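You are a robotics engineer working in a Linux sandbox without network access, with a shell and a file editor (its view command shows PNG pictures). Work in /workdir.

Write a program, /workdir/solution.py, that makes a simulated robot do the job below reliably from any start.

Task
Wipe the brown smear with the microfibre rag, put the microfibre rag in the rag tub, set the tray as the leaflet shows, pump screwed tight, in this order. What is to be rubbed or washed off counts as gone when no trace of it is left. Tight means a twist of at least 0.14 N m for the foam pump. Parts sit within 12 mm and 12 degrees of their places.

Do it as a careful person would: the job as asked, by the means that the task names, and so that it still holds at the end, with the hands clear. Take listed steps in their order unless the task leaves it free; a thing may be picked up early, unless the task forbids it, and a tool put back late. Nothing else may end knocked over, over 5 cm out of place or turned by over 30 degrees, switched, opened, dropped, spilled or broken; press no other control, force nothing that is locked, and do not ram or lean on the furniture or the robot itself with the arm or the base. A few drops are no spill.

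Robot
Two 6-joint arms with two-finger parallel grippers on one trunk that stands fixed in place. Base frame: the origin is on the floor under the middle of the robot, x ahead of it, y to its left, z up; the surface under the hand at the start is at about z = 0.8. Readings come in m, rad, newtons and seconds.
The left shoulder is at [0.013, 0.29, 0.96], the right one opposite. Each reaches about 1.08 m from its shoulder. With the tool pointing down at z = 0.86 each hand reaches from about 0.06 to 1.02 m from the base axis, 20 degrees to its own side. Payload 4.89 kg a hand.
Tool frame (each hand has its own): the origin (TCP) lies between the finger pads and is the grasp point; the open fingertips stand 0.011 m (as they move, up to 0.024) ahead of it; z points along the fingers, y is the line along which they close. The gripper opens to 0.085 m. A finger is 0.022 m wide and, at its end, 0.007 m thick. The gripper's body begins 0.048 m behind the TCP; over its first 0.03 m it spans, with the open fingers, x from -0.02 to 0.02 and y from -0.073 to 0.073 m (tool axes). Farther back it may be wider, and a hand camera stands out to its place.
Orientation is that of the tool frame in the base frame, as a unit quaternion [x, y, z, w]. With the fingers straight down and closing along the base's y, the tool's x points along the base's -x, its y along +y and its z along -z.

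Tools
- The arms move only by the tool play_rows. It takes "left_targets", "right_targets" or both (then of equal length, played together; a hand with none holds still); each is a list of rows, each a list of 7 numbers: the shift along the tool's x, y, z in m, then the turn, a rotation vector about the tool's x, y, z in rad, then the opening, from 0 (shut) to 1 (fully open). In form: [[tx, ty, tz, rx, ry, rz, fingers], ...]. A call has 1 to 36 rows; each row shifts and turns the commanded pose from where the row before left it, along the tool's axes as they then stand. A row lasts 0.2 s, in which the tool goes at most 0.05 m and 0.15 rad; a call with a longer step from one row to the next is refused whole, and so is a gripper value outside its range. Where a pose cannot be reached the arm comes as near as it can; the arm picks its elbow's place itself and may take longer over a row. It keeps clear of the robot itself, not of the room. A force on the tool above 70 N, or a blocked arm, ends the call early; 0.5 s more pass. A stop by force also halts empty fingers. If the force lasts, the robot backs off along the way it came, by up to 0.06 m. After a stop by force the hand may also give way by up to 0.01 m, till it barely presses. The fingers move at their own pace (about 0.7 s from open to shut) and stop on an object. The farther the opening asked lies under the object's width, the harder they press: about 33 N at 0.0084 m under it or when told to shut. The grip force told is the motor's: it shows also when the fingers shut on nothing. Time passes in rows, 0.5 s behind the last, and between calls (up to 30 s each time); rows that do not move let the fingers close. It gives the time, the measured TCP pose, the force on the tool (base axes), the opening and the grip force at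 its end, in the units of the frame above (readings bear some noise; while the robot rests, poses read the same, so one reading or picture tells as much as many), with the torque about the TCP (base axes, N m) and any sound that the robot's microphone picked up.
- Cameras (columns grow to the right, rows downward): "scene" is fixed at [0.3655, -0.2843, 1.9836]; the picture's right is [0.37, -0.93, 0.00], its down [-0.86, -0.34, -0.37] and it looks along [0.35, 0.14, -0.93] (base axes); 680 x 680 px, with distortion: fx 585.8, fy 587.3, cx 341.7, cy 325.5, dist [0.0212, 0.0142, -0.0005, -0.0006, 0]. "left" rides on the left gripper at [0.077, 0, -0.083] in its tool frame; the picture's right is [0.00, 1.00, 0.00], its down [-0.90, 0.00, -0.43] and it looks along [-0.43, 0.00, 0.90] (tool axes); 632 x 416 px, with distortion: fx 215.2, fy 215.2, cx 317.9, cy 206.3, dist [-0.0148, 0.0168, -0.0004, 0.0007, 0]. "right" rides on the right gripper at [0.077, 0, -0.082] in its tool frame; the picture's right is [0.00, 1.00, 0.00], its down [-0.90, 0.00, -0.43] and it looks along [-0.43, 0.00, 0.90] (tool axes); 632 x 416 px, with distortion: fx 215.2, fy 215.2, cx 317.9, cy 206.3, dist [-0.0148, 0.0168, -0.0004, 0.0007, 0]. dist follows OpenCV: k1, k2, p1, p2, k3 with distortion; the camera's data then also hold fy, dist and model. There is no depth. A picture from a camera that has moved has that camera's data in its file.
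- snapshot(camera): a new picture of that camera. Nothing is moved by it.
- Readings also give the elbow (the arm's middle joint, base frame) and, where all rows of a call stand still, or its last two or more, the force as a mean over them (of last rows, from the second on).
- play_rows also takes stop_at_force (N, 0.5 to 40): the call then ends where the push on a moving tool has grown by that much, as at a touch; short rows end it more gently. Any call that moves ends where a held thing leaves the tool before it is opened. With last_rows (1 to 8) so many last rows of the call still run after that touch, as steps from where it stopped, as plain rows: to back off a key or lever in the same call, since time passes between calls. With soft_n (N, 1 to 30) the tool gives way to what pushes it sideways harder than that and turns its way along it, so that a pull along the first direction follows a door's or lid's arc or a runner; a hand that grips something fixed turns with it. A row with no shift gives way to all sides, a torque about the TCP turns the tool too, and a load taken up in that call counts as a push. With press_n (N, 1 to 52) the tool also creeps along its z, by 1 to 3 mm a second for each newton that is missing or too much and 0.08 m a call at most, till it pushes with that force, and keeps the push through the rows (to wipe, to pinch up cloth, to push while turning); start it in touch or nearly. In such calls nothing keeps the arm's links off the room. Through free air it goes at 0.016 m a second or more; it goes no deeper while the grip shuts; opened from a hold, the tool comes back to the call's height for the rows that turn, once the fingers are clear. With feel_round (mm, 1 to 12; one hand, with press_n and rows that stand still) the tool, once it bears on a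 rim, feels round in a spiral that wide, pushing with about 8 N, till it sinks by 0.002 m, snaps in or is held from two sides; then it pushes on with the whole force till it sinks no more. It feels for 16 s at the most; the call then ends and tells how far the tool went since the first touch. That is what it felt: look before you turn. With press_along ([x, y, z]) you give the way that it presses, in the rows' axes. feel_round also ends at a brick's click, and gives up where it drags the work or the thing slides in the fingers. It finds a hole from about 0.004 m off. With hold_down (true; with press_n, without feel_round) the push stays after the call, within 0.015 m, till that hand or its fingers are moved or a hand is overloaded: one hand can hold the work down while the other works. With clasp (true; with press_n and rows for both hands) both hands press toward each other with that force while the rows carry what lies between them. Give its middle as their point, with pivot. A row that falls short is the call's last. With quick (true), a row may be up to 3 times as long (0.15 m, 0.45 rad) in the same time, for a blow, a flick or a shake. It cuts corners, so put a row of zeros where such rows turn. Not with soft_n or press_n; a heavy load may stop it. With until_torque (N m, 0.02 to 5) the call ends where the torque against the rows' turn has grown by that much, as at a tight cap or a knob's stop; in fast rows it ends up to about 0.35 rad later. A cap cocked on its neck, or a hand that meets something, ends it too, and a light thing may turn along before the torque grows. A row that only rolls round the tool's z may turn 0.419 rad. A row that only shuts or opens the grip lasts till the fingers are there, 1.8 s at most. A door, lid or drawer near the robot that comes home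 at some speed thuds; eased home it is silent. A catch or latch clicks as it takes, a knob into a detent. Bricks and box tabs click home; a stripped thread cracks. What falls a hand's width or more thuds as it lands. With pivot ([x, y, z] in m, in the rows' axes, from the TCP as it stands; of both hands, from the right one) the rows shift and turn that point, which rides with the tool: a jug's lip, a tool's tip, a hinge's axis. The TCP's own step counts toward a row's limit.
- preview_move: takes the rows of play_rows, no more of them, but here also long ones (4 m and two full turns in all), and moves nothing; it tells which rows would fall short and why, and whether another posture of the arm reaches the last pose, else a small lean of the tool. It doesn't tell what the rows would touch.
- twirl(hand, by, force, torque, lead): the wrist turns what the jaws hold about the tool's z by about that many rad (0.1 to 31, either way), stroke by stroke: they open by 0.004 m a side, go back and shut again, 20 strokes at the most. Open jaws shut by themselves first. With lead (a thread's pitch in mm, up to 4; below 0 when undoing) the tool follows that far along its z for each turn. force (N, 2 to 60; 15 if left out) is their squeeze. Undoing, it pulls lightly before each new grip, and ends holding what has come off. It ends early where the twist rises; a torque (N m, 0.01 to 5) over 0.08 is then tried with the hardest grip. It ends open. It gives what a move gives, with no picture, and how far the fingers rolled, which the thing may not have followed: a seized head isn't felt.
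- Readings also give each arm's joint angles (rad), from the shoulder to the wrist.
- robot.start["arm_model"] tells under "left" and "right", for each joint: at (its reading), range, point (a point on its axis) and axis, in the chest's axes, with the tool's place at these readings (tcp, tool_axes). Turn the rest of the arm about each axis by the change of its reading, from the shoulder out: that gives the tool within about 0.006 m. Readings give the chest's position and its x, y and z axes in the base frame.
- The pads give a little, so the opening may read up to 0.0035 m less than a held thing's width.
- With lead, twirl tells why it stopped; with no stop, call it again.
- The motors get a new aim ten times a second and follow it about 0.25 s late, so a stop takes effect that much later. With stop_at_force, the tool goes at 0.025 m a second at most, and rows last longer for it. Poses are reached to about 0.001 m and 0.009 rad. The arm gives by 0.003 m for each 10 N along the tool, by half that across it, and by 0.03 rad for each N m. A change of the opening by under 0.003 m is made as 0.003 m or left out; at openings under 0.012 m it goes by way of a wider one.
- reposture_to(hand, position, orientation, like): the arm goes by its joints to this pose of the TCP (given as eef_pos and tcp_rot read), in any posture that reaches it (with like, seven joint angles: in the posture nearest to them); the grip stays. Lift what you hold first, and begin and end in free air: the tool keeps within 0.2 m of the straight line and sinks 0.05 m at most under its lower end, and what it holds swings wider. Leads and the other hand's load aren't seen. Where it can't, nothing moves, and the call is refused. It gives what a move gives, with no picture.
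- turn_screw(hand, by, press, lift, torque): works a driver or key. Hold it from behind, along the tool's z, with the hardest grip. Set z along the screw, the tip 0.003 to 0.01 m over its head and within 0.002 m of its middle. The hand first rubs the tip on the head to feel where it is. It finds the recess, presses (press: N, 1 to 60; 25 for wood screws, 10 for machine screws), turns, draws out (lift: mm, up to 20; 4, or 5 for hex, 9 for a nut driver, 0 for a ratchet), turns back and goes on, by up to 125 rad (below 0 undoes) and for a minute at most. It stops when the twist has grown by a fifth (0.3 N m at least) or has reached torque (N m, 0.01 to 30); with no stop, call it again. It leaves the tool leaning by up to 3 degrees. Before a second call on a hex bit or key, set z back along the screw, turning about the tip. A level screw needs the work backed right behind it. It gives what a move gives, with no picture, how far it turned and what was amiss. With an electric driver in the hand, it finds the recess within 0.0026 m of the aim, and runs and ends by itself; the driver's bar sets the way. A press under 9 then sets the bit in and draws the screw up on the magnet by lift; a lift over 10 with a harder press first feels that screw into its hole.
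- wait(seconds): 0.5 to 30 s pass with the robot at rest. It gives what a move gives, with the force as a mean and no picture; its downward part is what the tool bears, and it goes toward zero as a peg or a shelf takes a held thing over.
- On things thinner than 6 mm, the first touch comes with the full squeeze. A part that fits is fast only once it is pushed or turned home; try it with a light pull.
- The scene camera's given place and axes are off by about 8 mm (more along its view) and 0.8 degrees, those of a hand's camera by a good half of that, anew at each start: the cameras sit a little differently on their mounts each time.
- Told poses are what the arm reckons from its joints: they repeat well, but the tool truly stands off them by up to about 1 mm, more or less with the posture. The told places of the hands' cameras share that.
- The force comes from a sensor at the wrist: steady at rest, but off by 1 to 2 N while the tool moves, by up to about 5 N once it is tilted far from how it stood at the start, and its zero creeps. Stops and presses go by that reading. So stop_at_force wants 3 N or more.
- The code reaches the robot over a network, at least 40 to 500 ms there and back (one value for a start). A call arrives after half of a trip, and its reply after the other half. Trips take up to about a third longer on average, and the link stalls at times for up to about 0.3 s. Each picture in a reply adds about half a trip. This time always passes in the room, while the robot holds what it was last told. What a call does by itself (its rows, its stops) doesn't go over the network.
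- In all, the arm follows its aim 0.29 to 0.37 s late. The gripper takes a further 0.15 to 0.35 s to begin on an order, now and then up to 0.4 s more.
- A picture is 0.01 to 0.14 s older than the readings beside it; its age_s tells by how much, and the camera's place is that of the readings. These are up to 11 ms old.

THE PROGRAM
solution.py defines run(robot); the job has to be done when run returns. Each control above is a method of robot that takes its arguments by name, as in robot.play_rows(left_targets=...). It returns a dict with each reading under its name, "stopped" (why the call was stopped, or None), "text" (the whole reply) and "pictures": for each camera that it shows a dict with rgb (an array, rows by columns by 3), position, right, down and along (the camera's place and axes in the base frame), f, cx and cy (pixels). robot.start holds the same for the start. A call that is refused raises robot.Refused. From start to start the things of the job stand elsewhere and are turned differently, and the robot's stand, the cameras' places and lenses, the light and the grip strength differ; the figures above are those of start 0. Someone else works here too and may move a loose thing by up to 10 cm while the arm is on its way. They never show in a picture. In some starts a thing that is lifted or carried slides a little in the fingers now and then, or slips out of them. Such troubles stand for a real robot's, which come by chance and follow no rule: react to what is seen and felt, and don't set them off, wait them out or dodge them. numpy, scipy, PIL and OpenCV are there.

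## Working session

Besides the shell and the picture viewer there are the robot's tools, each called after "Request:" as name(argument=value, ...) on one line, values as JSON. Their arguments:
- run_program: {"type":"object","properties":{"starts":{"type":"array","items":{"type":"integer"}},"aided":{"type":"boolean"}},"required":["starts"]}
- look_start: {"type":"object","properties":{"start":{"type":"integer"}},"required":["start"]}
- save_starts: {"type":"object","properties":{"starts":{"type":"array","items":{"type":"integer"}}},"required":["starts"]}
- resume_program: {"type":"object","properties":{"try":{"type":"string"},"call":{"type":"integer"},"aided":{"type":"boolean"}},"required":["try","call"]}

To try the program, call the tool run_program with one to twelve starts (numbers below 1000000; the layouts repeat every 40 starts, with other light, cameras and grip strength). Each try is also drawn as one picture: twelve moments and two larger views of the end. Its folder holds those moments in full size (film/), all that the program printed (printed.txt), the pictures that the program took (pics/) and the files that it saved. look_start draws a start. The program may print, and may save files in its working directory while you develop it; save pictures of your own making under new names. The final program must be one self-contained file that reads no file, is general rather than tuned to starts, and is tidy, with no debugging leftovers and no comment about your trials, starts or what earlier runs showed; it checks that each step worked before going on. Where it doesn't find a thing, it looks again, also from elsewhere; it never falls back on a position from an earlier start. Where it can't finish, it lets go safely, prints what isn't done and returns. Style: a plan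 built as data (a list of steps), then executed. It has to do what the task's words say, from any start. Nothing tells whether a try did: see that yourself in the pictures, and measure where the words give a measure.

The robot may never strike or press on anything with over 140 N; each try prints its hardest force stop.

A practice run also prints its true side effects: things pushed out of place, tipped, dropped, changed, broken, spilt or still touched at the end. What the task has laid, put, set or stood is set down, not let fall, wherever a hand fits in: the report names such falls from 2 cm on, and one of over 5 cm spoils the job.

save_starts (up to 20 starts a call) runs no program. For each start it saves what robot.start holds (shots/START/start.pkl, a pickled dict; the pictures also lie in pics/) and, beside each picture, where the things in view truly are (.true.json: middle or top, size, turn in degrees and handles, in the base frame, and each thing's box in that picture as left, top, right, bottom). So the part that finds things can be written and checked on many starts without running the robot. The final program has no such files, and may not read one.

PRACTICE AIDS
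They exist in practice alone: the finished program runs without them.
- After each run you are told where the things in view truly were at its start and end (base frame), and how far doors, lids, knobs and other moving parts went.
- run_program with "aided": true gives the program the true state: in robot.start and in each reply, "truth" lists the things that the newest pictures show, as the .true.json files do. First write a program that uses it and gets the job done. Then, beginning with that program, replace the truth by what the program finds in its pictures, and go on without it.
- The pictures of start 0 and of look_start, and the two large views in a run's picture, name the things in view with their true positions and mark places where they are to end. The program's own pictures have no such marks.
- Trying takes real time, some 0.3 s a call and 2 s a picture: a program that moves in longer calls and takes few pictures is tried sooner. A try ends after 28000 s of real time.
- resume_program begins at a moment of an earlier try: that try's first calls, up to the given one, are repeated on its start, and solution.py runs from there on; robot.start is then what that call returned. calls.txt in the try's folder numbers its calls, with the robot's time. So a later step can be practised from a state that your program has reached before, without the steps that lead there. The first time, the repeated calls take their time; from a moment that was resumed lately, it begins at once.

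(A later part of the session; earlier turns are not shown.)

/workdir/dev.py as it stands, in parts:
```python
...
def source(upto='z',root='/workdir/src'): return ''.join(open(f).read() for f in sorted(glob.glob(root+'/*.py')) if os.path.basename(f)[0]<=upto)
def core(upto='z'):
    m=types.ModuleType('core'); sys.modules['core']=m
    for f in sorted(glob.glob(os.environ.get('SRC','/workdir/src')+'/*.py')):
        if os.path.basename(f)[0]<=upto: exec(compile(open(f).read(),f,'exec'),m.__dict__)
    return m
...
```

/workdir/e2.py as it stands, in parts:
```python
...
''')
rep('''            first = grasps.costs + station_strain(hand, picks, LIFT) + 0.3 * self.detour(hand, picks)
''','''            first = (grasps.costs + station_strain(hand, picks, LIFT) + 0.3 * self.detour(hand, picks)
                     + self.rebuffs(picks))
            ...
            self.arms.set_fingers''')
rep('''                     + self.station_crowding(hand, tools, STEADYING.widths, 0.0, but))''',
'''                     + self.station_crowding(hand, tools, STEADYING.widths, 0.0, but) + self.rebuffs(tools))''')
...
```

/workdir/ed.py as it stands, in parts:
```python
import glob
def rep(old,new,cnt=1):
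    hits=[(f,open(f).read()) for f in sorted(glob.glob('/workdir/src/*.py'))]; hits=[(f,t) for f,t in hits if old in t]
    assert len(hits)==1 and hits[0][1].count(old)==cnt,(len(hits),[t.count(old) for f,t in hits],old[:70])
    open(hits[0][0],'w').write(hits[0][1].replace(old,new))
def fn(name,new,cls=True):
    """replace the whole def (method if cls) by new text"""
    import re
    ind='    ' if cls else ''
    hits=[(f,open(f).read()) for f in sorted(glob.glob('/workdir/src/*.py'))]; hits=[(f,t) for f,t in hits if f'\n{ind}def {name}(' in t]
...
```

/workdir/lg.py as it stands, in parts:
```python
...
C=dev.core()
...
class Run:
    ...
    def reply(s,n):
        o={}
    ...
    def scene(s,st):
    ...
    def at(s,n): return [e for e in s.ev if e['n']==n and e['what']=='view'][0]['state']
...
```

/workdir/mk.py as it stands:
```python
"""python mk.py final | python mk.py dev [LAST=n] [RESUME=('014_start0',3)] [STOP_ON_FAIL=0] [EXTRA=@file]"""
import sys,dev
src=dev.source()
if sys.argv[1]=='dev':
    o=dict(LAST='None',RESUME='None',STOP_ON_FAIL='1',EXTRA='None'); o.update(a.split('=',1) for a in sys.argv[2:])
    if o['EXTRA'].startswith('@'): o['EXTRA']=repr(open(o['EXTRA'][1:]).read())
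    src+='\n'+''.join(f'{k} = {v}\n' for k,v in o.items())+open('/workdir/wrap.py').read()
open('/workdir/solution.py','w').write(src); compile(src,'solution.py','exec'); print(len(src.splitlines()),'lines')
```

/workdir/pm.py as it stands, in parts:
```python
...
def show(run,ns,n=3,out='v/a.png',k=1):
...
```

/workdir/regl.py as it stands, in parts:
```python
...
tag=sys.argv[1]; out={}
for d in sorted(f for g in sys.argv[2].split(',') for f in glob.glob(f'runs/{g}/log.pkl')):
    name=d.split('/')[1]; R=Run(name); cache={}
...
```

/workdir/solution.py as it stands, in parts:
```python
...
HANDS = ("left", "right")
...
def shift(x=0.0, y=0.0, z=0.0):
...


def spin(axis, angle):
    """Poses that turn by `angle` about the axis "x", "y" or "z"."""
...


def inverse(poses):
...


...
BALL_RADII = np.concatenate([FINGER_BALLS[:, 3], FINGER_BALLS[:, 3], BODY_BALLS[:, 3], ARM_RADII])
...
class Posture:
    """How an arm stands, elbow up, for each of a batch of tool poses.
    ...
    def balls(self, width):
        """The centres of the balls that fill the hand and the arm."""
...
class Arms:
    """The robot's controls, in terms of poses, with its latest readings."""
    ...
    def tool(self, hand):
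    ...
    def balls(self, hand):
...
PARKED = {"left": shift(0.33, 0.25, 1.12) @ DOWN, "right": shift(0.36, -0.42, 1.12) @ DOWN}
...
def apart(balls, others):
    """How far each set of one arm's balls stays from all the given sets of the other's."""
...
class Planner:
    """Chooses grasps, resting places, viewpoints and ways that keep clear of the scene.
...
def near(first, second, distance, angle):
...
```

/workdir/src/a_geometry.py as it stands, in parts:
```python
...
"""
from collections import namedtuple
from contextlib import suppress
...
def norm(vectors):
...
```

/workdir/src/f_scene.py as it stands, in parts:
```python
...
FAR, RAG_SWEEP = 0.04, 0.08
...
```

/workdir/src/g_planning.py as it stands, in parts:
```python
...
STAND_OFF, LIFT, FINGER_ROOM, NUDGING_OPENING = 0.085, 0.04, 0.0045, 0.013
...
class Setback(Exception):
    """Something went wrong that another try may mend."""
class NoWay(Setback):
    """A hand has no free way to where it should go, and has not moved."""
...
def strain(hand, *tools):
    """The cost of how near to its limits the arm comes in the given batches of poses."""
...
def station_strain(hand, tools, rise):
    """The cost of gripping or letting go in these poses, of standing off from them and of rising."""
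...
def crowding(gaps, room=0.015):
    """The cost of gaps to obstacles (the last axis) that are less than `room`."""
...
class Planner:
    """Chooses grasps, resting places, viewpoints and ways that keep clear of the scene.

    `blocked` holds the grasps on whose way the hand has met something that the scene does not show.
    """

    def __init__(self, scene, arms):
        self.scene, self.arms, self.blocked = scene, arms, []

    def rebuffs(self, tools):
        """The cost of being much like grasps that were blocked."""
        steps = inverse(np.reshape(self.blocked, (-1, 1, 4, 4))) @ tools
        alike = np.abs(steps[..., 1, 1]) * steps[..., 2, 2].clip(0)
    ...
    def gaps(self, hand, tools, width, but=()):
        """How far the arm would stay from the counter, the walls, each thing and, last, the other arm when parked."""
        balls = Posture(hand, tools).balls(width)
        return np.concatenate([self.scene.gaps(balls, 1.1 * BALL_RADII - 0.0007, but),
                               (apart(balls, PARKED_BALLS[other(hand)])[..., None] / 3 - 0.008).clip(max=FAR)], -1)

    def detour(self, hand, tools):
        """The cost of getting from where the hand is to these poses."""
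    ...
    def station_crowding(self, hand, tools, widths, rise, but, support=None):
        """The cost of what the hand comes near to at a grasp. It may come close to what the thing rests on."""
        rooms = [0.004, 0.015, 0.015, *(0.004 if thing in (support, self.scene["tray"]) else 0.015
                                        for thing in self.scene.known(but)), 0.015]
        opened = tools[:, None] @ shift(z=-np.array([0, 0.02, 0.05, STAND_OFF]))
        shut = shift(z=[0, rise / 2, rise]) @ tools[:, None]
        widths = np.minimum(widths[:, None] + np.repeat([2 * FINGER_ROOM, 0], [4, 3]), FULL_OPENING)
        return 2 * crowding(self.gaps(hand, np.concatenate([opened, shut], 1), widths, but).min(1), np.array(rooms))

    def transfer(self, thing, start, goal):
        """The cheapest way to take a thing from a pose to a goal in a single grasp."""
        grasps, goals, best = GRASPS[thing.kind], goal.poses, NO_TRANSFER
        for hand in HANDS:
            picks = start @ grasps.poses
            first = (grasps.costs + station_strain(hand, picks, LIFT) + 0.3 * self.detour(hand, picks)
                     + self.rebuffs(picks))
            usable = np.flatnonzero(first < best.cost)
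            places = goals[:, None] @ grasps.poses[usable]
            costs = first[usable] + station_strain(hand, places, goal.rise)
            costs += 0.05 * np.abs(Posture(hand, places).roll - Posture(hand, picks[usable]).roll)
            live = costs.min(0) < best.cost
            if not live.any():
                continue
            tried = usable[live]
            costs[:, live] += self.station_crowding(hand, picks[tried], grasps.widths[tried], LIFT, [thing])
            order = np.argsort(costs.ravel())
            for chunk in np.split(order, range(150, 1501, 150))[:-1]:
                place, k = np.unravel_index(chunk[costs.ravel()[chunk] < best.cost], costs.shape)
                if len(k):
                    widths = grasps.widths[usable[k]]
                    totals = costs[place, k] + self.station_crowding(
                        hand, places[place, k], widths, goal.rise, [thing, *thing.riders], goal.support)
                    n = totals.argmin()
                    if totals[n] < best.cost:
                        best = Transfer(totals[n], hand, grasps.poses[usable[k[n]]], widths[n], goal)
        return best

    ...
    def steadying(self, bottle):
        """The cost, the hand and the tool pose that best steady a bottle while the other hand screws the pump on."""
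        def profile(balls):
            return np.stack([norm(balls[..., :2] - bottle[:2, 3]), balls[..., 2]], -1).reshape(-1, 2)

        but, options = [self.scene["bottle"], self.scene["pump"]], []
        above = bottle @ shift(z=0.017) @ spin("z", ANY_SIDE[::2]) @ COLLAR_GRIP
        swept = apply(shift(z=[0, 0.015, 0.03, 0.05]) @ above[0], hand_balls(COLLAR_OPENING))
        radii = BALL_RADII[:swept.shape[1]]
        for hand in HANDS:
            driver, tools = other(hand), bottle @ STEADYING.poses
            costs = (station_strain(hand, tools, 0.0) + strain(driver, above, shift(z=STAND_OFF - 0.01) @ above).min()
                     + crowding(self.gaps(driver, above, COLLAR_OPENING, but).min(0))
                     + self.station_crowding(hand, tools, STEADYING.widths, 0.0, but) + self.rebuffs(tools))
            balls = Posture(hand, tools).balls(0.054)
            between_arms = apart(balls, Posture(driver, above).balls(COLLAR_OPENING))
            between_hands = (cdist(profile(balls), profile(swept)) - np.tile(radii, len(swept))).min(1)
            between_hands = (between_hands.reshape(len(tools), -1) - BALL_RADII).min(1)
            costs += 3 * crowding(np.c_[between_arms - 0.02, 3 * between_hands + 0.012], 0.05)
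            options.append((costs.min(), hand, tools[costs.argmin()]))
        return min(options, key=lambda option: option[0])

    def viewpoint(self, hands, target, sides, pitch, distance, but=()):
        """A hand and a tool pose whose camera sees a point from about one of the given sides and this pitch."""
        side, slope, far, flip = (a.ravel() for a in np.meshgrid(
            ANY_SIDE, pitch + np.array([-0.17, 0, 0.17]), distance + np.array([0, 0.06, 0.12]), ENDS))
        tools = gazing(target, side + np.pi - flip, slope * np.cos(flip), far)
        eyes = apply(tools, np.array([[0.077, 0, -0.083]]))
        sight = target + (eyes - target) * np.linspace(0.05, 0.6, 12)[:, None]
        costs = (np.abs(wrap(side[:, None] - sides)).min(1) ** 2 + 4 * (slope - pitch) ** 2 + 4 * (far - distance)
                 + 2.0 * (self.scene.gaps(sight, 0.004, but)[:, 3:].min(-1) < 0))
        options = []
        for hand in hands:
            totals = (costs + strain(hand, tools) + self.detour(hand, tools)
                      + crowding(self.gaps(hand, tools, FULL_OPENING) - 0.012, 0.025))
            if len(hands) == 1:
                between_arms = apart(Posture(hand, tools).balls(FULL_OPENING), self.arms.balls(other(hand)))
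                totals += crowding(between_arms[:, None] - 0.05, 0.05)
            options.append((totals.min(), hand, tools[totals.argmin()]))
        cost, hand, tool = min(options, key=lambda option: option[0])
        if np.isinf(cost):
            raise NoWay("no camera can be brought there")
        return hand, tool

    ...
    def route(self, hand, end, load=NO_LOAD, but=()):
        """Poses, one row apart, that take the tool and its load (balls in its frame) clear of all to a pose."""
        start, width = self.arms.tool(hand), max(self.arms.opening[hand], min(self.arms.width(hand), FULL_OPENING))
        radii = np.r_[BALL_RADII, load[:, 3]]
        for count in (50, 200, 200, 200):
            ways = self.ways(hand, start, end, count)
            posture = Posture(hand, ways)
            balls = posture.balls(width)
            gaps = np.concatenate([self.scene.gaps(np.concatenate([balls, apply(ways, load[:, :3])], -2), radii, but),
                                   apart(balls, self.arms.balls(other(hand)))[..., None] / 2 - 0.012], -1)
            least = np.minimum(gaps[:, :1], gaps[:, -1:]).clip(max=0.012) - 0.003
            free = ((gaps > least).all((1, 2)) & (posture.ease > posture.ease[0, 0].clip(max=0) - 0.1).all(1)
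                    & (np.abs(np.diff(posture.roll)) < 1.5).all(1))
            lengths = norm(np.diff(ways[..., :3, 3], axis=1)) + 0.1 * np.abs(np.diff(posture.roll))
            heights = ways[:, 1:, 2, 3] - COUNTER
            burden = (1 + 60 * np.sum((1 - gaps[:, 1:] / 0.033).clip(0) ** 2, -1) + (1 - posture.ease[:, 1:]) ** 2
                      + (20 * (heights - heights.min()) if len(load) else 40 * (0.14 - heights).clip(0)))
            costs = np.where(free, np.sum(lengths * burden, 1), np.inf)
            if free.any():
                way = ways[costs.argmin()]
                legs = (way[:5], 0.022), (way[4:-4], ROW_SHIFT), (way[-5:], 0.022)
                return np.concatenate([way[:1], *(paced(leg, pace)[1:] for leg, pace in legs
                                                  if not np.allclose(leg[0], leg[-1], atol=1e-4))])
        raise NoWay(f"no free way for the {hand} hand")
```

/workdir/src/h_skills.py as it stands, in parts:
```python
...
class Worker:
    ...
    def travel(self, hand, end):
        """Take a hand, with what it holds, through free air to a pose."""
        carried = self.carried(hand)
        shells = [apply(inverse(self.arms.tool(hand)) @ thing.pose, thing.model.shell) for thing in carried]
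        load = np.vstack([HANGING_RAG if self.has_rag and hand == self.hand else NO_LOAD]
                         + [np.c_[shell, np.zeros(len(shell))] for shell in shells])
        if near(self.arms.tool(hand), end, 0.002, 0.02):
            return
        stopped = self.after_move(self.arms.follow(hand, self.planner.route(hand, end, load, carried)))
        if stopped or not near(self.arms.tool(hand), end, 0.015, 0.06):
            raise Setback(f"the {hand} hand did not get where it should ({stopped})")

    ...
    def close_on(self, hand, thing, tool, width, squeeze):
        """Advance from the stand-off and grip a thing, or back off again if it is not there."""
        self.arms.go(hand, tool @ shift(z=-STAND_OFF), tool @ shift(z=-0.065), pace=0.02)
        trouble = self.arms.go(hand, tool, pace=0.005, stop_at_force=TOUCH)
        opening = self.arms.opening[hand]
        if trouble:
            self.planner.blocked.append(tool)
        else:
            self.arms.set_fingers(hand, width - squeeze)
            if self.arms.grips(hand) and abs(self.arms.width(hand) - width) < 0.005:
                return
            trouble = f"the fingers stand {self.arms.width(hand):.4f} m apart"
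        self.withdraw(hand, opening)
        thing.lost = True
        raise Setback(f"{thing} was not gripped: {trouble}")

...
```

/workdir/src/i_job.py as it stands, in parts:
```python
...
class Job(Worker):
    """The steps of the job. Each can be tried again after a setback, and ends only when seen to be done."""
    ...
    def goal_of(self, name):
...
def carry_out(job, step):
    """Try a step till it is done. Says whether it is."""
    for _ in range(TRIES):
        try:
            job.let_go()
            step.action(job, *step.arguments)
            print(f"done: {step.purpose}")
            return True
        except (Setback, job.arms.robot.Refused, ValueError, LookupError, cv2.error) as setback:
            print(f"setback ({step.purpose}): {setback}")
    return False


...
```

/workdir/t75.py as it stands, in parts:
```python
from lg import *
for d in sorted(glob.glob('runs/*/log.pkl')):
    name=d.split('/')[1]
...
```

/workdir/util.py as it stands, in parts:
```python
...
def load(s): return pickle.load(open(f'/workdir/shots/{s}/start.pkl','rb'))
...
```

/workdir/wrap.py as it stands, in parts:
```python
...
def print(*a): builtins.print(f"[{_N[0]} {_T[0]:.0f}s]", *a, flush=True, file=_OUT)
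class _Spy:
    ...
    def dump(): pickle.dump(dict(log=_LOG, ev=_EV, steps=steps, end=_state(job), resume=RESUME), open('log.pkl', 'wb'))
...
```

```bash
cd /workdir && cat pm.py; ls runs/060_start2167; sed -n 1,3p runs/060_start2167/calls.txt | cut -c1-400; sed -n 175,225p runs/060_start2167/calls.txt | cut -c1-330
```

```text
import glob,os,cv2,numpy as np
def picmap(run):
    ns=[int(l.split()[0]) for l in open(f'runs/{run}/calls.txt') if l.strip().endswith('snapshot')]
    fs=sorted([f for f in glob.glob(f'runs/{run}/pics/*.png') if not os.path.basename(f).startswith('000')],key=lambda f:int(os.path.basename(f).split('_')[0]))
    return dict(zip(ns,fs))
def show(run,ns,n=3,out='v/a.png',k=1):
    m=picmap(run); ims=[]
    for c in ns:
        im=cv2.imread(m[c]); im=np.clip(im*(235/np.percentile(im,99)),0,255).astype(np.uint8); cv2.putText(im,f'{c} '+os.path.basename(m[c]),(5,20),0,0.7,(0,0,255),2); ims.append(cv2.resize(im,None,fx=k,fy=k))
    while len(ims)%n: ims.append(ims[0]*0)
    cv2.imwrite(out,np.vstack([np.hstack(ims[i:i+n]) for i in range(0,len(ims),n)]))
calls.txt
film
film.png
pics
printed.txt
solution.py
1 1.6 s play_rows
2 1.9 s snapshot
3 4.6 s play_rows
175 464.6 s play_rows
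176 466.1 s play_rows
177 469.6 s play_rows
178 471.2 s play_rows
179 477.3 s play_rows
180 478.8 s play_rows
181 480.5 s play_rows
182 486.6 s play_rows
183 488.1 s play_rows
184 491.8 s play_rows
185 493.5 s play_rows
186 496.3 s play_rows
187 497.8 s play_rows
188 499.4 s play_rows
189 500.9 s play_rows
190 502.4 s play_rows
191 503.9 s play_rows
192 505.2 s play_rows
193 507.1 s play_rows
194 508.9 s play_rows
195 510.6 s play_rows
196 514.3 s play_rows
197 518.8 s play_rows
198 522.6 s play_rows
199 524.7 s play_rows
200 525.9 s play_rows
201 527.1 s play_rows
202 528.4 s play_rows
203 529.6 s play_rows
204 530.9 s play_rows
205 532.1 s play_rows
206 533.3 s play_rows
207 534.6 s play_rows
208 535.8 s play_rows
209 537.1 s play_rows
210 543.5 s play_rows
211 543.8 s snapshot
212 546.5 s play_rows
213 550.0 s play_rows
214 552.3 s play_rows
215 553.8 s play_rows
216 554.1 s snapshot
217 558.6 s play_rows
218 558.9 s snapshot
219 561.2 s play_rows
220 563.1 s play_rows
221 564.7 s play_rows
222 566.4 s play_rows
223 566.7 s snapshot
224 571.5 s play_rows
225 571.9 s snapshot
```

```bash
cd /workdir && cat src/e_arms.py
```

```text
# ------------------------------------------------------------------ arms

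SIDE = {"left": 1.0, "right": -1.0}
UPPER_ARM, FOREARM, WRIST_ASIDE, WRIST_AHEAD, HAND_LENGTH = 0.425, 0.392, 0.134, 0.1, 0.2421
FULL_OPENING, ROLL_LIMIT = 0.085, 3.0
ROW_SHIFT, ROW_TURN, MOST_ROWS = 0.045, 0.14, 36
DOWN = spin("y", np.pi)

# Balls that fill the hand: x, y, z, radius, and the share of a fingertip's place that they add.
FINGER_BALLS = np.array(
    [(x, .004, z, .0045, 1) for x in (-.0068, 0, .0068) for z in (-.0042, -.012, -.02)]
    + [(x * side, y, z, r, share) for side in (-1, 1) for x, y, z, r, share in (
        (.004, .008, -.03, .008, 1), (.004, .016, -.048, .014, 1), (.012, .01, -.058, .009, .5),
        (.004, .041, -.061, .014, .5))]
    + [(0, .027, -.069, .022, 0), (0, .053, -.069, .022, 0)])
BODY_BALLS = np.array([(0, 0, -.069, .022), (.082, 0, -.094, .027), (.05, 0, -.11, .022),
                       (-.047, 0, -.092, .02), (-.047, 0, -.108, .02),
                       (0, 0, -.1, .043), (0, 0, -.145, .043), (0, 0, -.19, .043), (0, 0, -HAND_LENGTH, .058)])
ARM_RADII = np.repeat([0.062, 0.055, 0.055, 0.05], [4, 7, 2, 1])
BALL_RADII = np.concatenate([FINGER_BALLS[:, 3], FINGER_BALLS[:, 3], BODY_BALLS[:, 3], ARM_RADII])
IN_OWN_PICTURE = slice(2 * len(FINGER_BALLS) + 1)


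def other(hand):
    return HANDS[1 - HANDS.index(hand)]


def fingertip(width):
    """How far ahead of the TCP the fingers end at this opening."""
    return np.sqrt(0.0575 ** 2 - (width / 2 - 0.0057) ** 2) - 0.033


def hand_balls(width):
    """The centres of the hand's balls in the tool's frame."""
    tip = np.stack(np.broadcast_arrays(0.0, width / 2, fingertip(width)), -1)
    finger = FINGER_BALLS[:, :3] + FINGER_BALLS[:, 4:] * tip[..., None, :]
    body = np.broadcast_to(BODY_BALLS[:, :3], finger.shape[:-2] + (len(BODY_BALLS), 3))
    return np.concatenate([finger, finger * [1, -1, 1], body], -2)


class Posture:
    """How an arm stands, elbow up, for each of a batch of tool poses.

    `ease` is below 0 where the arm cannot take the pose, and 1 where it is far from all limits.
    """

    def __init__(self, hand, tools):
        self.side, self.tools = SIDE[hand], tools
        self.shoulder = np.array([0.06, 0.42 * self.side, 0.96])
        self.wrist = tools[..., :3, 3] - HAND_LENGTH * tools[..., :3, 2]
        flat = norm((self.wrist - self.shoulder)[..., :2]).clip(0.15)
        pan = heading(self.wrist - self.shoulder) + self.side * np.arcsin(WRIST_ASIDE / flat)
        self.ahead = np.stack([np.cos(pan), np.sin(pan), 0 * pan], -1)
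        self.aside = np.cross(UP, self.ahead)
        sideways = np.einsum("...i,...ij->...j", self.aside, tools[..., :3, :3])
        self.pitch = np.arctan2(-np.sum(self.ahead * tools[..., :3, 2], -1), -tools[..., 2, 2])
        self.roll = np.arctan2(sideways[..., 0], sideways[..., 1])
        self.out = np.sqrt(flat ** 2 - WRIST_ASIDE ** 2) - WRIST_AHEAD * np.cos(self.pitch)
        self.rise = self.wrist[..., 2] - self.shoulder[2] + WRIST_AHEAD * np.sin(self.pitch)
        self.span = np.hypot(self.out, self.rise)
        self.ease = np.minimum.reduce([
            (0.811 - self.span) / 0.03, (self.span - 0.165) / 0.03, (flat - 0.25) / 0.05,
            (ROLL_LIMIT - np.abs(self.roll)) / 0.3, (1.4 - np.abs(self.pitch + 0.1)) / 0.2,
            (0.95 - np.abs(sideways[..., 2])) / 0.1,
            (0.8 + 0.22 * np.sin(self.side * self.roll + 1.0) ** 2 - self.side * sideways[..., 2]) / 0.06,
            (1.4 - np.abs(pan)) / 0.2, (self.wrist[..., 0] - 0.22) / 0.05]).clip(max=1)

    def balls(self, width):
        """The centres of the balls that fill the hand and the arm."""
        cosine = (self.span ** 2 + UPPER_ARM ** 2 - FOREARM ** 2) / (2 * UPPER_ARM * self.span)
        slope = (np.arctan2(self.rise, self.out) + np.arccos(cosine.clip(-1, 1)))[..., None]
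        elbow = self.shoulder + UPPER_ARM * (np.cos(slope) * self.ahead + np.sin(slope) * UP)
        end = self.shoulder + self.out[..., None] * self.ahead + self.rise[..., None] * UP
        inward = -self.side * WRIST_ASIDE * self.aside
        arm = ([self.shoulder + inward + (elbow - self.shoulder) * k / 4 for k in range(1, 5)]
               + [elbow + (end - elbow) * k / 6 for k in range(7)]
               + [end + inward / 2, end + inward, (end + inward + self.wrist) / 2])
        return np.concatenate([apply(self.tools, hand_balls(width)), np.stack(arm, -2)], -2)


def paced(way, pace=ROW_SHIFT):
    """Poses along a way, one row apart, from its first to its last."""
    cost = np.r_[0, np.cumsum(np.maximum(norm(np.diff(way[:, :3, 3], axis=0)) / pace,
                                         norm(turn_of(inverse(way[:-1]) @ way[1:])) / ROW_TURN) + 1e-6)]
    places = np.interp(np.linspace(0, cost[-1], int(cost[-1]) + 2), cost, np.arange(len(way)))
    legs = places.astype(int).clip(max=len(way) - 2)
    return np.array([between(way[k], way[k + 1], [place - k])[0] for k, place in zip(legs, places)])


class Arms:
    """The robot's controls, in terms of poses, with its latest readings."""

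    def __init__(self, robot):
        self.robot, self.readings = robot, dict(robot.start)
        self.opening = {hand: min(self.width(hand), FULL_OPENING) for hand in HANDS}
        self.cameras = {}

    def tool(self, hand):
        return pose(self.readings[hand + "_eef_pos"], Rotation.from_quat(self.readings[hand + "_tcp_rot"]).as_rotvec())

    def width(self, hand):
        return self.readings[hand + "_width"]

    def grips(self, hand):
        """Whether something keeps the fingers from the opening that they were asked for."""
        return self.width(hand) > self.opening[hand] + 0.0015

    def torque(self, hand):
        return np.array(self.readings[hand + "_ft_torque"])

    def balls(self, hand):
        return Posture(hand, self.tool(hand)).balls(np.clip(self.width(hand), 0, FULL_OPENING))

    def follow(self, hand, poses, **options):
        """Play the rows that lead from each pose to the next. Gives why they were stopped, or None."""
        steps = inverse(poses[:-1]) @ poses[1:]
        rows = np.c_[steps[:, :3, 3], turn_of(steps), np.full(len(steps), self.opening[hand] / FULL_OPENING)]
        for k in range(0, len(rows), MOST_ROWS):
            self.readings.update(self.robot.play_rows(**{hand + "_targets": rows[k:k + MOST_ROWS].tolist()}, **options))
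            if self.readings["stopped"]:
                return self.readings["stopped"]
        return None

    def go(self, hand, *targets, pace=ROW_SHIFT, **options):
        """Move in straight lines through the target poses."""
        ends = [self.tool(hand), *targets]
        legs = [paced(np.array(pair), pace)[1:] for pair in zip(ends, targets)]
        return self.follow(hand, np.concatenate([ends[:1], *legs]), **options)

    def set_fingers(self, hand, width, rows=1, **options):
        self.opening[hand] = float(np.clip(width, 0.0, FULL_OPENING))
        return self.follow(hand, np.array([np.eye(4)] * (rows + 1)), **options)

    def view(self, hand):
        """Take a picture, in which what the robot hides counts as unseen."""
        self.readings.update(self.robot.snapshot(camera=hand))
        picture, tool = self.readings["pictures"][hand], self.tool(hand)
        if hand not in self.cameras:
            self.cameras[hand] = Camera(picture, tool)
        return View(self.cameras[hand], picture, tool, np.vstack([
            np.c_[self.balls(hand), BALL_RADII][IN_OWN_PICTURE],
            np.c_[self.balls(other(hand)), BALL_RADII + 0.005]]))
```

View /workdir/runs/060_start2167/film.png

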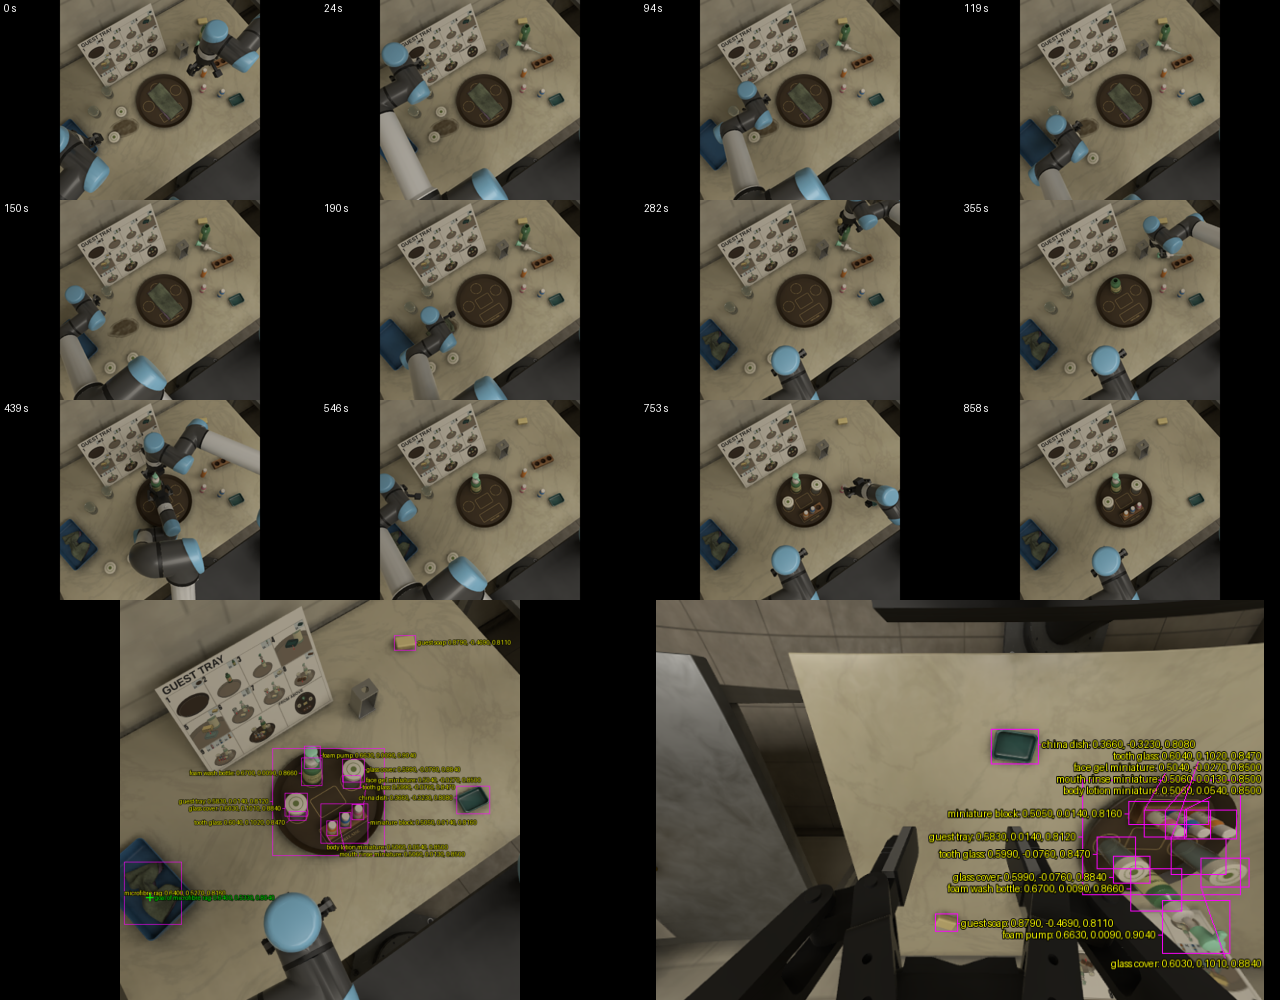

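```bash
cd /workdir && python - <<'E'
import dev
src=dev.source()+'''

def run(robot):
    np.set_printoptions(precision=3, suppress=True, linewidth=200)
    print(robot.start["text"][:1500])
    arms = Arms(robot)
    for h in HANDS:
        t = arms.tool(h); p = Posture(h, t)
        print(h, t, {k: getattr(p, k) for k in ("wrist", "pitch", "roll", "span", "ease")}, robot.start[h + "_joint angles"])
    import pickle
    pickle.dump({k: v for k, v in robot.start.items() if k != "pictures"}, open("at.pkl", "wb"))
    t = arms.tool("left")
    for d in ((0, -.04, 0), (-.04, 0, 0), (0, 0, -.04), (0, -.03, -.03)):
        s = inverse(t) @ shift(*d) @ t
        print(d, robot.preview_move(left_targets=[[*s[:3, 3], 0, 0, 0, 1]] * 2)["text"][:500])
'''
open('solution.py','w').write(src)
E
```

```text
(no output)
```

Request:
resume_program(try="060_start2167", call=198)

```text
start 2167: the program ran to its end; ended at 524 s after 4 calls; force stops 0; side effects: none; picture: runs/061_start2167/film.png
truly, at the start (base frame, m): microfibre rag middle [0.579, 0.014, 0.807], its own corners [[0.474, 0.054, 0.805], [0.471, 0.042, 0.808], [0.668, 0.07, 0.807], [0.672, 0.072, 0.805]], 53% lying open; brown smear middle [0.578, 0.285, 0.8], turned -90.0 degrees; tub top [0.64, 0.533, 0.804], turned -78.0 degrees; guest tray middle [0.583, 0.014, 0.812], turned -91.0 degrees; foam wash bottle middle [0.785, -0.407, 0.862], turned 97.0 degrees; miniature block middle [0.59, -0.402, 0.812], turned 82.0 degrees; body lotion miniature middle [0.588, -0.257, 0.841], turned 47.0 degrees; mouth rinse miniature middle [0.439, -0.265, 0.841], turned -111.0 degrees; face gel miniature middle [0.515, -0.198, 0.841], turned 177.0 degrees; tooth glass middle [0.779, 0.251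, 0.843], turned 174.0 degrees; glass cover middle [0.658, 0.245, 0.808], turned -67.0 degrees; tooth glass middle [0.721, 0.362, 0.843], turned 6.0 degrees; glass cover middle [0.56, 0.345, 0.808], turned 61.0 degrees; china dish middle [0.366, -0.323, 0.808], turned 82.0 degrees; guest soap middle [0.879, -0.469, 0.811], turned -115.0 degrees; foam pump middle [0.704, -0.386, 0.811], turned 126.0 degrees
truly, at the end (base frame, m): microfibre rag middle [0.64, 0.527, 0.816], its own corners [[0.668, 0.481, 0.805], [0.675, 0.491, 0.805], [0.601, 0.468, 0.807], [0.6, 0.466, 0.805]], 31% lying open; brown smear middle [0.578, 0.285, 0.8], turned -90.0 degrees; tub top [0.64, 0.533, 0.804], turned -78.0 degrees; guest tray middle [0.583, 0.014, 0.812], turned -91.0 degrees; foam wash bottle middle [0.67, 0.009, 0.866], turned -92.0 degrees; miniature block middle [0.59, -0.402, 0.812], turned 82.0 degrees; body lotion miniature middle [0.588, -0.257, 0.841], turned 47.0 degrees; mouth rinse miniature middle [0.439, -0.265, 0.841], turned -111.0 degrees; face gel miniature middle [0.515, -0.198, 0.841], turned 177.0 degrees; tooth glass middle [0.779, 0.251, 0.843], turned 174.0 degrees; glass cover middle [0.414, 0.318, 0.808], turned -53.0 degrees; tooth glass middle [0.75, 0.367, 0.843], turned -9.0 degrees; glass cover middle [0.437, 0.437, 0.808], turned 97.0 degrees; china dish middle [0.366, -0.323, 0.808], turned 82.0 degrees; guest soap middle [0.879, -0.469, 0.811], turned -115.0 degrees; foam pump middle [0.663, 0.009, 0.904], turned -88.0 degrees
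time: 522.6
left_eef_pos: [0.3306, -0.3011, 0.9095]
left_tcp_rot: [0.068, 0.984, -0.011, 0.165]
left_contact_force: [0.4, 0.0, 0.0]
left_ft_torque: [-0.05, 0.1, 0.01]
left_width: 0.0851
left_grasp_force: 0.1
left_joint angles: [1.122, 0.691, 0.0, 1.323, 2.201, 1.845, 0.958]
left_elbow: [0.1708, 0.1731, 1.288]
left hand out of reach, approached as far as the arm can: row 14 (row 14: the arm would meet the other arm; short by 0.022 m and 0.017 rad)
right_eef_pos: [0.3608, -0.4203, 1.1209]
right_tcp_rot: [-0.001, 1.0, 0.0, 0.0]
right_contact_force: [-0.4, -0.8, 0.2]
right_ft_torque: [0.14, -0.05, -0.02]
right_width: 0.0519
right_grasp_force: 0.1
right_joint angles: [-0.461, -0.546, 0.0, 2.014, 1.47, 1.571, -0.464]
right_elbow: [-0.134, -0.3159, 1.323]
left joints allow a turn about the tool's z of: [4.014, -2.094]
chest position: [0.0, -0.0003, 0.9601]
chest axes: [[1.0, -0.0001, 0.0], [0.0001, 1.0, 0.0002], [0.0, -0.0002, 1.0]]
left [[-0.936  0.137  0.323  0.331]
 [ 0.13   0.991 -0.044 -0.301]
 [-0.326  0.001 -0.945  0.909]
 [ 0.     0.     0.     1.   ]] {'wrist': array([ 0.252, -0.29 ,  1.138]), 'pitch': np.float64(-0.18772401871323563), 'roll': np.float64(-0.9591668271581627), 'span': np.float64(0.6455337000431663), 'ease': np.float64(0.6473030135189478)} [1.122, 0.691, 0.0, 1.323, 2.201, 1.845, 0.958]
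right [[-1.    -0.002 -0.     0.361]
 [-0.002  1.    -0.    -0.42 ]
 [ 0.     0.    -1.     1.121]
 [ 0.     0.     0.     1.   ]] {'wrist': array([ 0.361, -0.42 ,  1.363]), 'pitch': np.float64(1.0953254185739783e-16), 'roll': np.float64(-0.46470599342413826), 'span': np.float64(0.4371188605177208), 'ease': np.float64(1.0)} [-0.461, -0.546, 0.0, 2.014, 1.47, 1.571, -0.464]
(0, -0.04, 0) left hand would fall short: row 1, 2 (row 1: the arm would meet the other arm; short by 0.04 m and 0.0 rad; another posture of the arm reaches the last pose)
(-0.04, 0, 0) left hand would fall short: row 1, 2 (row 1: the arm would meet the other arm; short by 0.04 m and 0.0 rad; no clear posture reaches the last pose from here)
(0, 0, -0.04) left hand would fall short: row 1, 2 (row 1: the arm would meet the other arm; short by 0.04 m and 0.0 rad; another posture of the arm reaches the last pose)
(0, -0.03, -0.03) left hand would fall short: row 1, 2 (row 1: the arm would meet the other arm; short by 0.042 m and 0.0 rad; another posture of the arm reaches the last pose)
```

```bash
cd /workdir && cp final_060.py solution.py && cat > t78.py <<'E'
from lg import *
import types
np.set_printoptions(precision=3,suppress=True,linewidth=200)
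st=pickle.load(open('runs/061_start2167/at.pkl','rb'))
A=C.Arms(types.SimpleNamespace(start=st))
a,b=A.balls('left'),A.balls('right')
print('apart',C.apart(a,b))
G=C.cdist(a,b)-C.BALL_RADII[:,None]-C.BALL_RADII
for k in np.argsort(G.ravel())[:6]:
    i,j=np.unravel_index(k,G.shape); print(i,j,a[i],C.BALL_RADII[i],b[j],C.BALL_RADII[j],G[i,j].round(3))
print(len(a))
# history: smallest gaps between arms reached with / without complaint
rows=[]
for d in sorted(glob.glob('runs/*/log.pkl')):
    name=d.split('/')[1]
    if int(name[:3])<30: continue
    R=Run(name); o={}
    for n in sorted(R.log):
        l=R.log[n]; o.update(l['reply'])
        if l['name']!='play_rows': continue
        A.readings=o
        g=C.apart(A.balls('left'),A.balls('right'))
        t=l['reply'].get('text','')
        bad='out of reach' in t
        parked=[h for h in C.HANDS if C.near(A.tool(h),C.PARKED[h],.02,.1)]
        if bad: print(name,n,'%.3f'%g,parked,t[t.index('out of reach')-11:].split('\n')[0][:170])
        rows.append((g,name,n,len(parked),bad))
for p in (0,1):
    r=sorted(x for x in rows if min(x[3],1)==p)
    print('parked' if p else 'both',len(r),np.percentile([x[0] for x in r],[0,.1,1,5]))
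    seen=set()
    for x in r:
        if x[1] not in seen: print('  ',x); seen.add(x[1])
        if len(seen)>9: break
E
OMP_NUM_THREADS=1 timeout 300 python t78.py
```

```text
apart 0.05504119210711899
59 47 [ 0.21  -0.202  1.12 ] 0.055 [ 0.07  -0.275  1.051] 0.062 0.055
46 16 [ 0.252 -0.29   1.138] 0.058 [ 0.357 -0.366  1.171] 0.014 0.061
46 18 [ 0.252 -0.29   1.138] 0.058 [ 0.361 -0.367  1.19 ] 0.022 0.062
46 14 [ 0.252 -0.29   1.138] 0.058 [ 0.357 -0.378  1.148] 0.014 0.065
46 12 [ 0.252 -0.29   1.138] 0.058 [ 0.365 -0.366  1.171] 0.014 0.068
46 39 [ 0.252 -0.29   1.138] 0.058 [ 0.279 -0.42   1.215] 0.027 0.068
61
031_start1213 162 0.131 ['right'] 
031_start1213 163 0.131 ['right'] 
031_start1213 164 0.131 ['right'] 
056_start2105 188 0.175 [] right hand out of reach, approached as far as the arm can: row 4 (row 4: joint 3 at its end (1 is at the shoulder); short by 0.022 m and 0.0 rad)
057_start2123 167 0.412 ['left'] right hand out of reach, approached as far as the arm can: row 4 (row 4: joint 3 at its end (1 is at the shoulder); short by 0.022 m and 0.0 rad)
057_start2123 181 0.414 ['left'] right hand out of reach, approached as far as the arm can: row 4 (row 4: joint 3 at its end (1 is at the shoulder); short by 0.018 m and 0.0 rad)
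057_start2123 196 0.416 ['left'] right hand out of reach, approached as far as the arm can: row 4 (row 4: joint 3 at its end (1 is at the shoulder); short by 0.01 m and 0.0 rad)
both 3424 [0.044 0.045 0.048 0.051]
   (np.float64(0.04399775891244195), '036_start1237', 177, 0, False)
   (np.float64(0.04521245060289089), '036_start1235', 193, 0, False)
   (np.float64(0.04595020465352122), '035_start1213', 179, 0, False)
   (np.float64(0.04597628587168995), '038_start1410', 171, 0, False)
   (np.float64(0.04625172439480159), '031_start1211', 160, 0, False)
   (np.float64(0.04629468077546951), '036_start1231', 183, 0, False)
   (np.float64(0.04693661023277686), '057_start2133', 172, 0, False)
   (np.float64(0.047081898207475895), '054_start2105', 178, 0, False)
   (np.float64(0.0477272589686422), '057_start2128', 155, 0, False)
   (np.float64(0.0478211806873033), '030_start1079', 208, 0, False)
parked 17042 [0.053 0.076 0.124 0.226]
   (np.float64(0.05279957284051397), '046_start1407', 168, 1, False)
   (np.float64(0.05620427982112327), '058_start2154', 298, 1, False)
   (np.float64(0.06618763406815265), '030_start1083', 136, 1, False)
   (np.float64(0.06624045431961822), '035_start1223', 255, 1, False)
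   (np.float64(0.0675892869962989), '058_start2123', 137, 1, False)
   (np.float64(0.06828095365459716), '038_start1403', 137, 1, False)
   (np.float64(0.06856242505630034), '058_start2143', 43, 1, False)
   (np.float64(0.06856242505630034), '059_start2143', 43, 1, False)
   (np.float64(0.0736723949949252), '030_start1108', 288, 1, False)
   (np.float64(0.078426943450506), '030_start1086', 252, 1, False)
```

```bash
cd /workdir && cat > e3.py <<'E'
from ed import *
rep('''    `blocked` holds the grasps on whose way the hand has met something that the scene does not show.
''','''    `blocked` holds, for each hand, the poses that it did not get to in the present step.
''')
rep('''        self.scene, self.arms, self.blocked = scene, arms, []
''','''        self.scene, self.arms, self.blocked = scene, arms, defaultdict(list)
''')
rep('from collections import namedtuple','from collections import defaultdict, namedtuple')
fn('rebuffs','''
    def rebuffs(self, hand, tools):
        """The cost of being near to poses that the hand did not get to, the more so if turned like them."""
        steps = inverse(np.reshape(self.blocked[hand], (-1, 1, 4, 4))) @ tools
        alike = np.abs(steps[..., 1, 1]) * steps[..., 2, 2].clip(0)
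        return np.sum((0.6 + 1.6 * alike ** 6) * (norm(steps[..., :3, 3]) < 0.1), 0)
''')
rep('''            first = (grasps.costs + station_strain(hand, picks, LIFT) + 0.3 * self.detour(hand, picks)
                     + self.rebuffs(picks))
''','''            first = grasps.costs + station_strain(hand, picks, LIFT) + 0.3 * self.detour(hand, picks)
''')
rep(''' 0.0, but) + self.rebuffs(tools))''',''' 0.0, but))''')
rep('''        return 2 * crowding(self.gaps(hand, np.concatenate([opened, shut], 1), widths, but).min(1), np.array(rooms))
''','''        gaps = self.gaps(hand, np.concatenate([opened, shut], 1), widths, but).min(1)
        return 2 * crowding(gaps, np.array(rooms)) + self.rebuffs(hand, tools)
''')
rep('''            totals = (costs + strain(hand, tools) + self.detour(hand, tools)
''','''            totals = (costs + strain(hand, tools) + self.detour(hand, tools) + self.rebuffs(hand, tools)
''')
rep('''[..., None] / 3 - 0.008).clip(max=FAR)], -1)''','''[..., None] / 2 - 0.034).clip(max=FAR)], -1)''')
rep('''        raise NoWay(f"no free way for the {hand} hand")''','''        self.blocked[hand].append(end)
        raise NoWay(f"no free way for the {hand} hand")''')
rep('''            raise Setback(f"the {hand} hand did not get where it should ({stopped})")''','''            self.planner.blocked[hand].append(end)
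            raise Setback(f"the {hand} hand did not get where it should: {stopped or 'it fell short'}")''')
rep('''            self.planner.blocked.append(tool)
''','''            for either in HANDS:
                self.planner.blocked[either].append(tool)
''')
rep('''    """Try a step till it is done. Says whether it is."""
''','''    """Try a step till it is done. Says whether it is."""
    job.planner.blocked.clear()
''')
E
python e3.py && cat > t79.py <<'E'
import os; os.environ['OMP_NUM_THREADS']='1'
from lg import *
import types,time
# replan every logged pick (state at the last view before the grip) and compare costs
tag=sys.argv[1]; out={}
for d in sorted(f for g in sys.argv[2].split(',') for f in glob.glob(f'runs/{g}/log.pkl')):
    name=d.split('/')[1]; R=Run(name)
    if R.d['resume']: continue
    steps=dict(R.d['steps'])
    for k,step in enumerate(C.PLAN):
        if k not in steps or not (k in (6,7,8) or 10<=k<=19): continue
        st=steps[k]; job=C.Job(types.SimpleNamespace(start=R.reply(st['n'])))
        job.scene=job.planner.scene=R.scene(st)
        if k==8: c,h,_=job.planner.steadying(job.scene['bottle'].pose); out[name,k]=('steady',h,c); continue
        nm='bottle' if k==6 else 'pump' if k==7 else step.arguments[0]; t=job.scene[nm]
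        tr=job.planner.transfer(t,t.pose,job.goal_of(nm)); out[name,k]=(nm,tr.hand,tr.cost)
pickle.dump(out,open(f'plan_{tag}.pkl','wb')); print(len(out))
E
(SRC=/workdir/src_bak60 timeout 280 python t79.py old '046*,058*,038*' & timeout 280 python t79.py new '046*,058*,038*'; wait); python - <<'E'
import pickle
a,b=(pickle.load(open(f'/workdir/plan_{t}.pkl','rb')) for t in ('old','new'))
for k in a:
    if a[k][1]!=b[k][1] or abs(a[k][2]-b[k][2])>.05: print(k,a[k],b[k])
E
```

```text
312
312
('046_start1407', 10) ('dish', 'left', np.float64(1.895216518533678)) ('dish', 'right', np.float64(2.8716172092142402))
('046_start1422', 14) ('right cover', 'right', np.float64(0.38221988896076925)) ('right cover', 'left', np.float64(0.5469759021877715))
('046_start1422', 16) ('block', 'left', np.float64(0.18185288992669188)) ('block', 'right', np.float64(0.21747412181268416))
('058_start2143', 15) ('left cover', 'right', np.float64(0.4023202999917401)) ('left cover', 'left', np.float64(0.5050191725212982))
('058_start2154', 15) ('left cover', 'right', np.float64(0.5217189981815424)) ('left cover', 'left', np.float64(0.5584609536903838))
```

```bash
cd /workdir && python mk.py final && python lint.py; cp solution.py final_062.py; rm -rf src_bak62; cp -r src src_bak62; OMP_NUM_THREADS=1 timeout 60 python mock.py 2>&1 | tail -4; python - <<'E'
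import dev,numpy as np
C=dev.core()
p=C.Planner(None,None); t=C.shift(.5,0,.9)@C.spin('z',np.radians([0,15,30,45,90,180]))@C.DOWN
print(p.rebuffs('left',t)); p.blocked['left'].append(t[0]); print(p.rebuffs('left',t).round(2),p.rebuffs('right',t), p.rebuffs('left',t[:0]))
E
cmp solution.py final_062.py
```

```text
2346 lines
unused def run
long 0 120
  File "/workdir/mock.py", line 75, in <module>
    for s in eval(sys.argv[1]):
                  ~~~~~~~~^^^
IndexError: list index out of range
[0. 0. 0. 0. 0. 0.]
[2.2  1.9  1.28 0.8  0.6  2.2 ] [0. 0. 0. 0. 0. 0.] []
```

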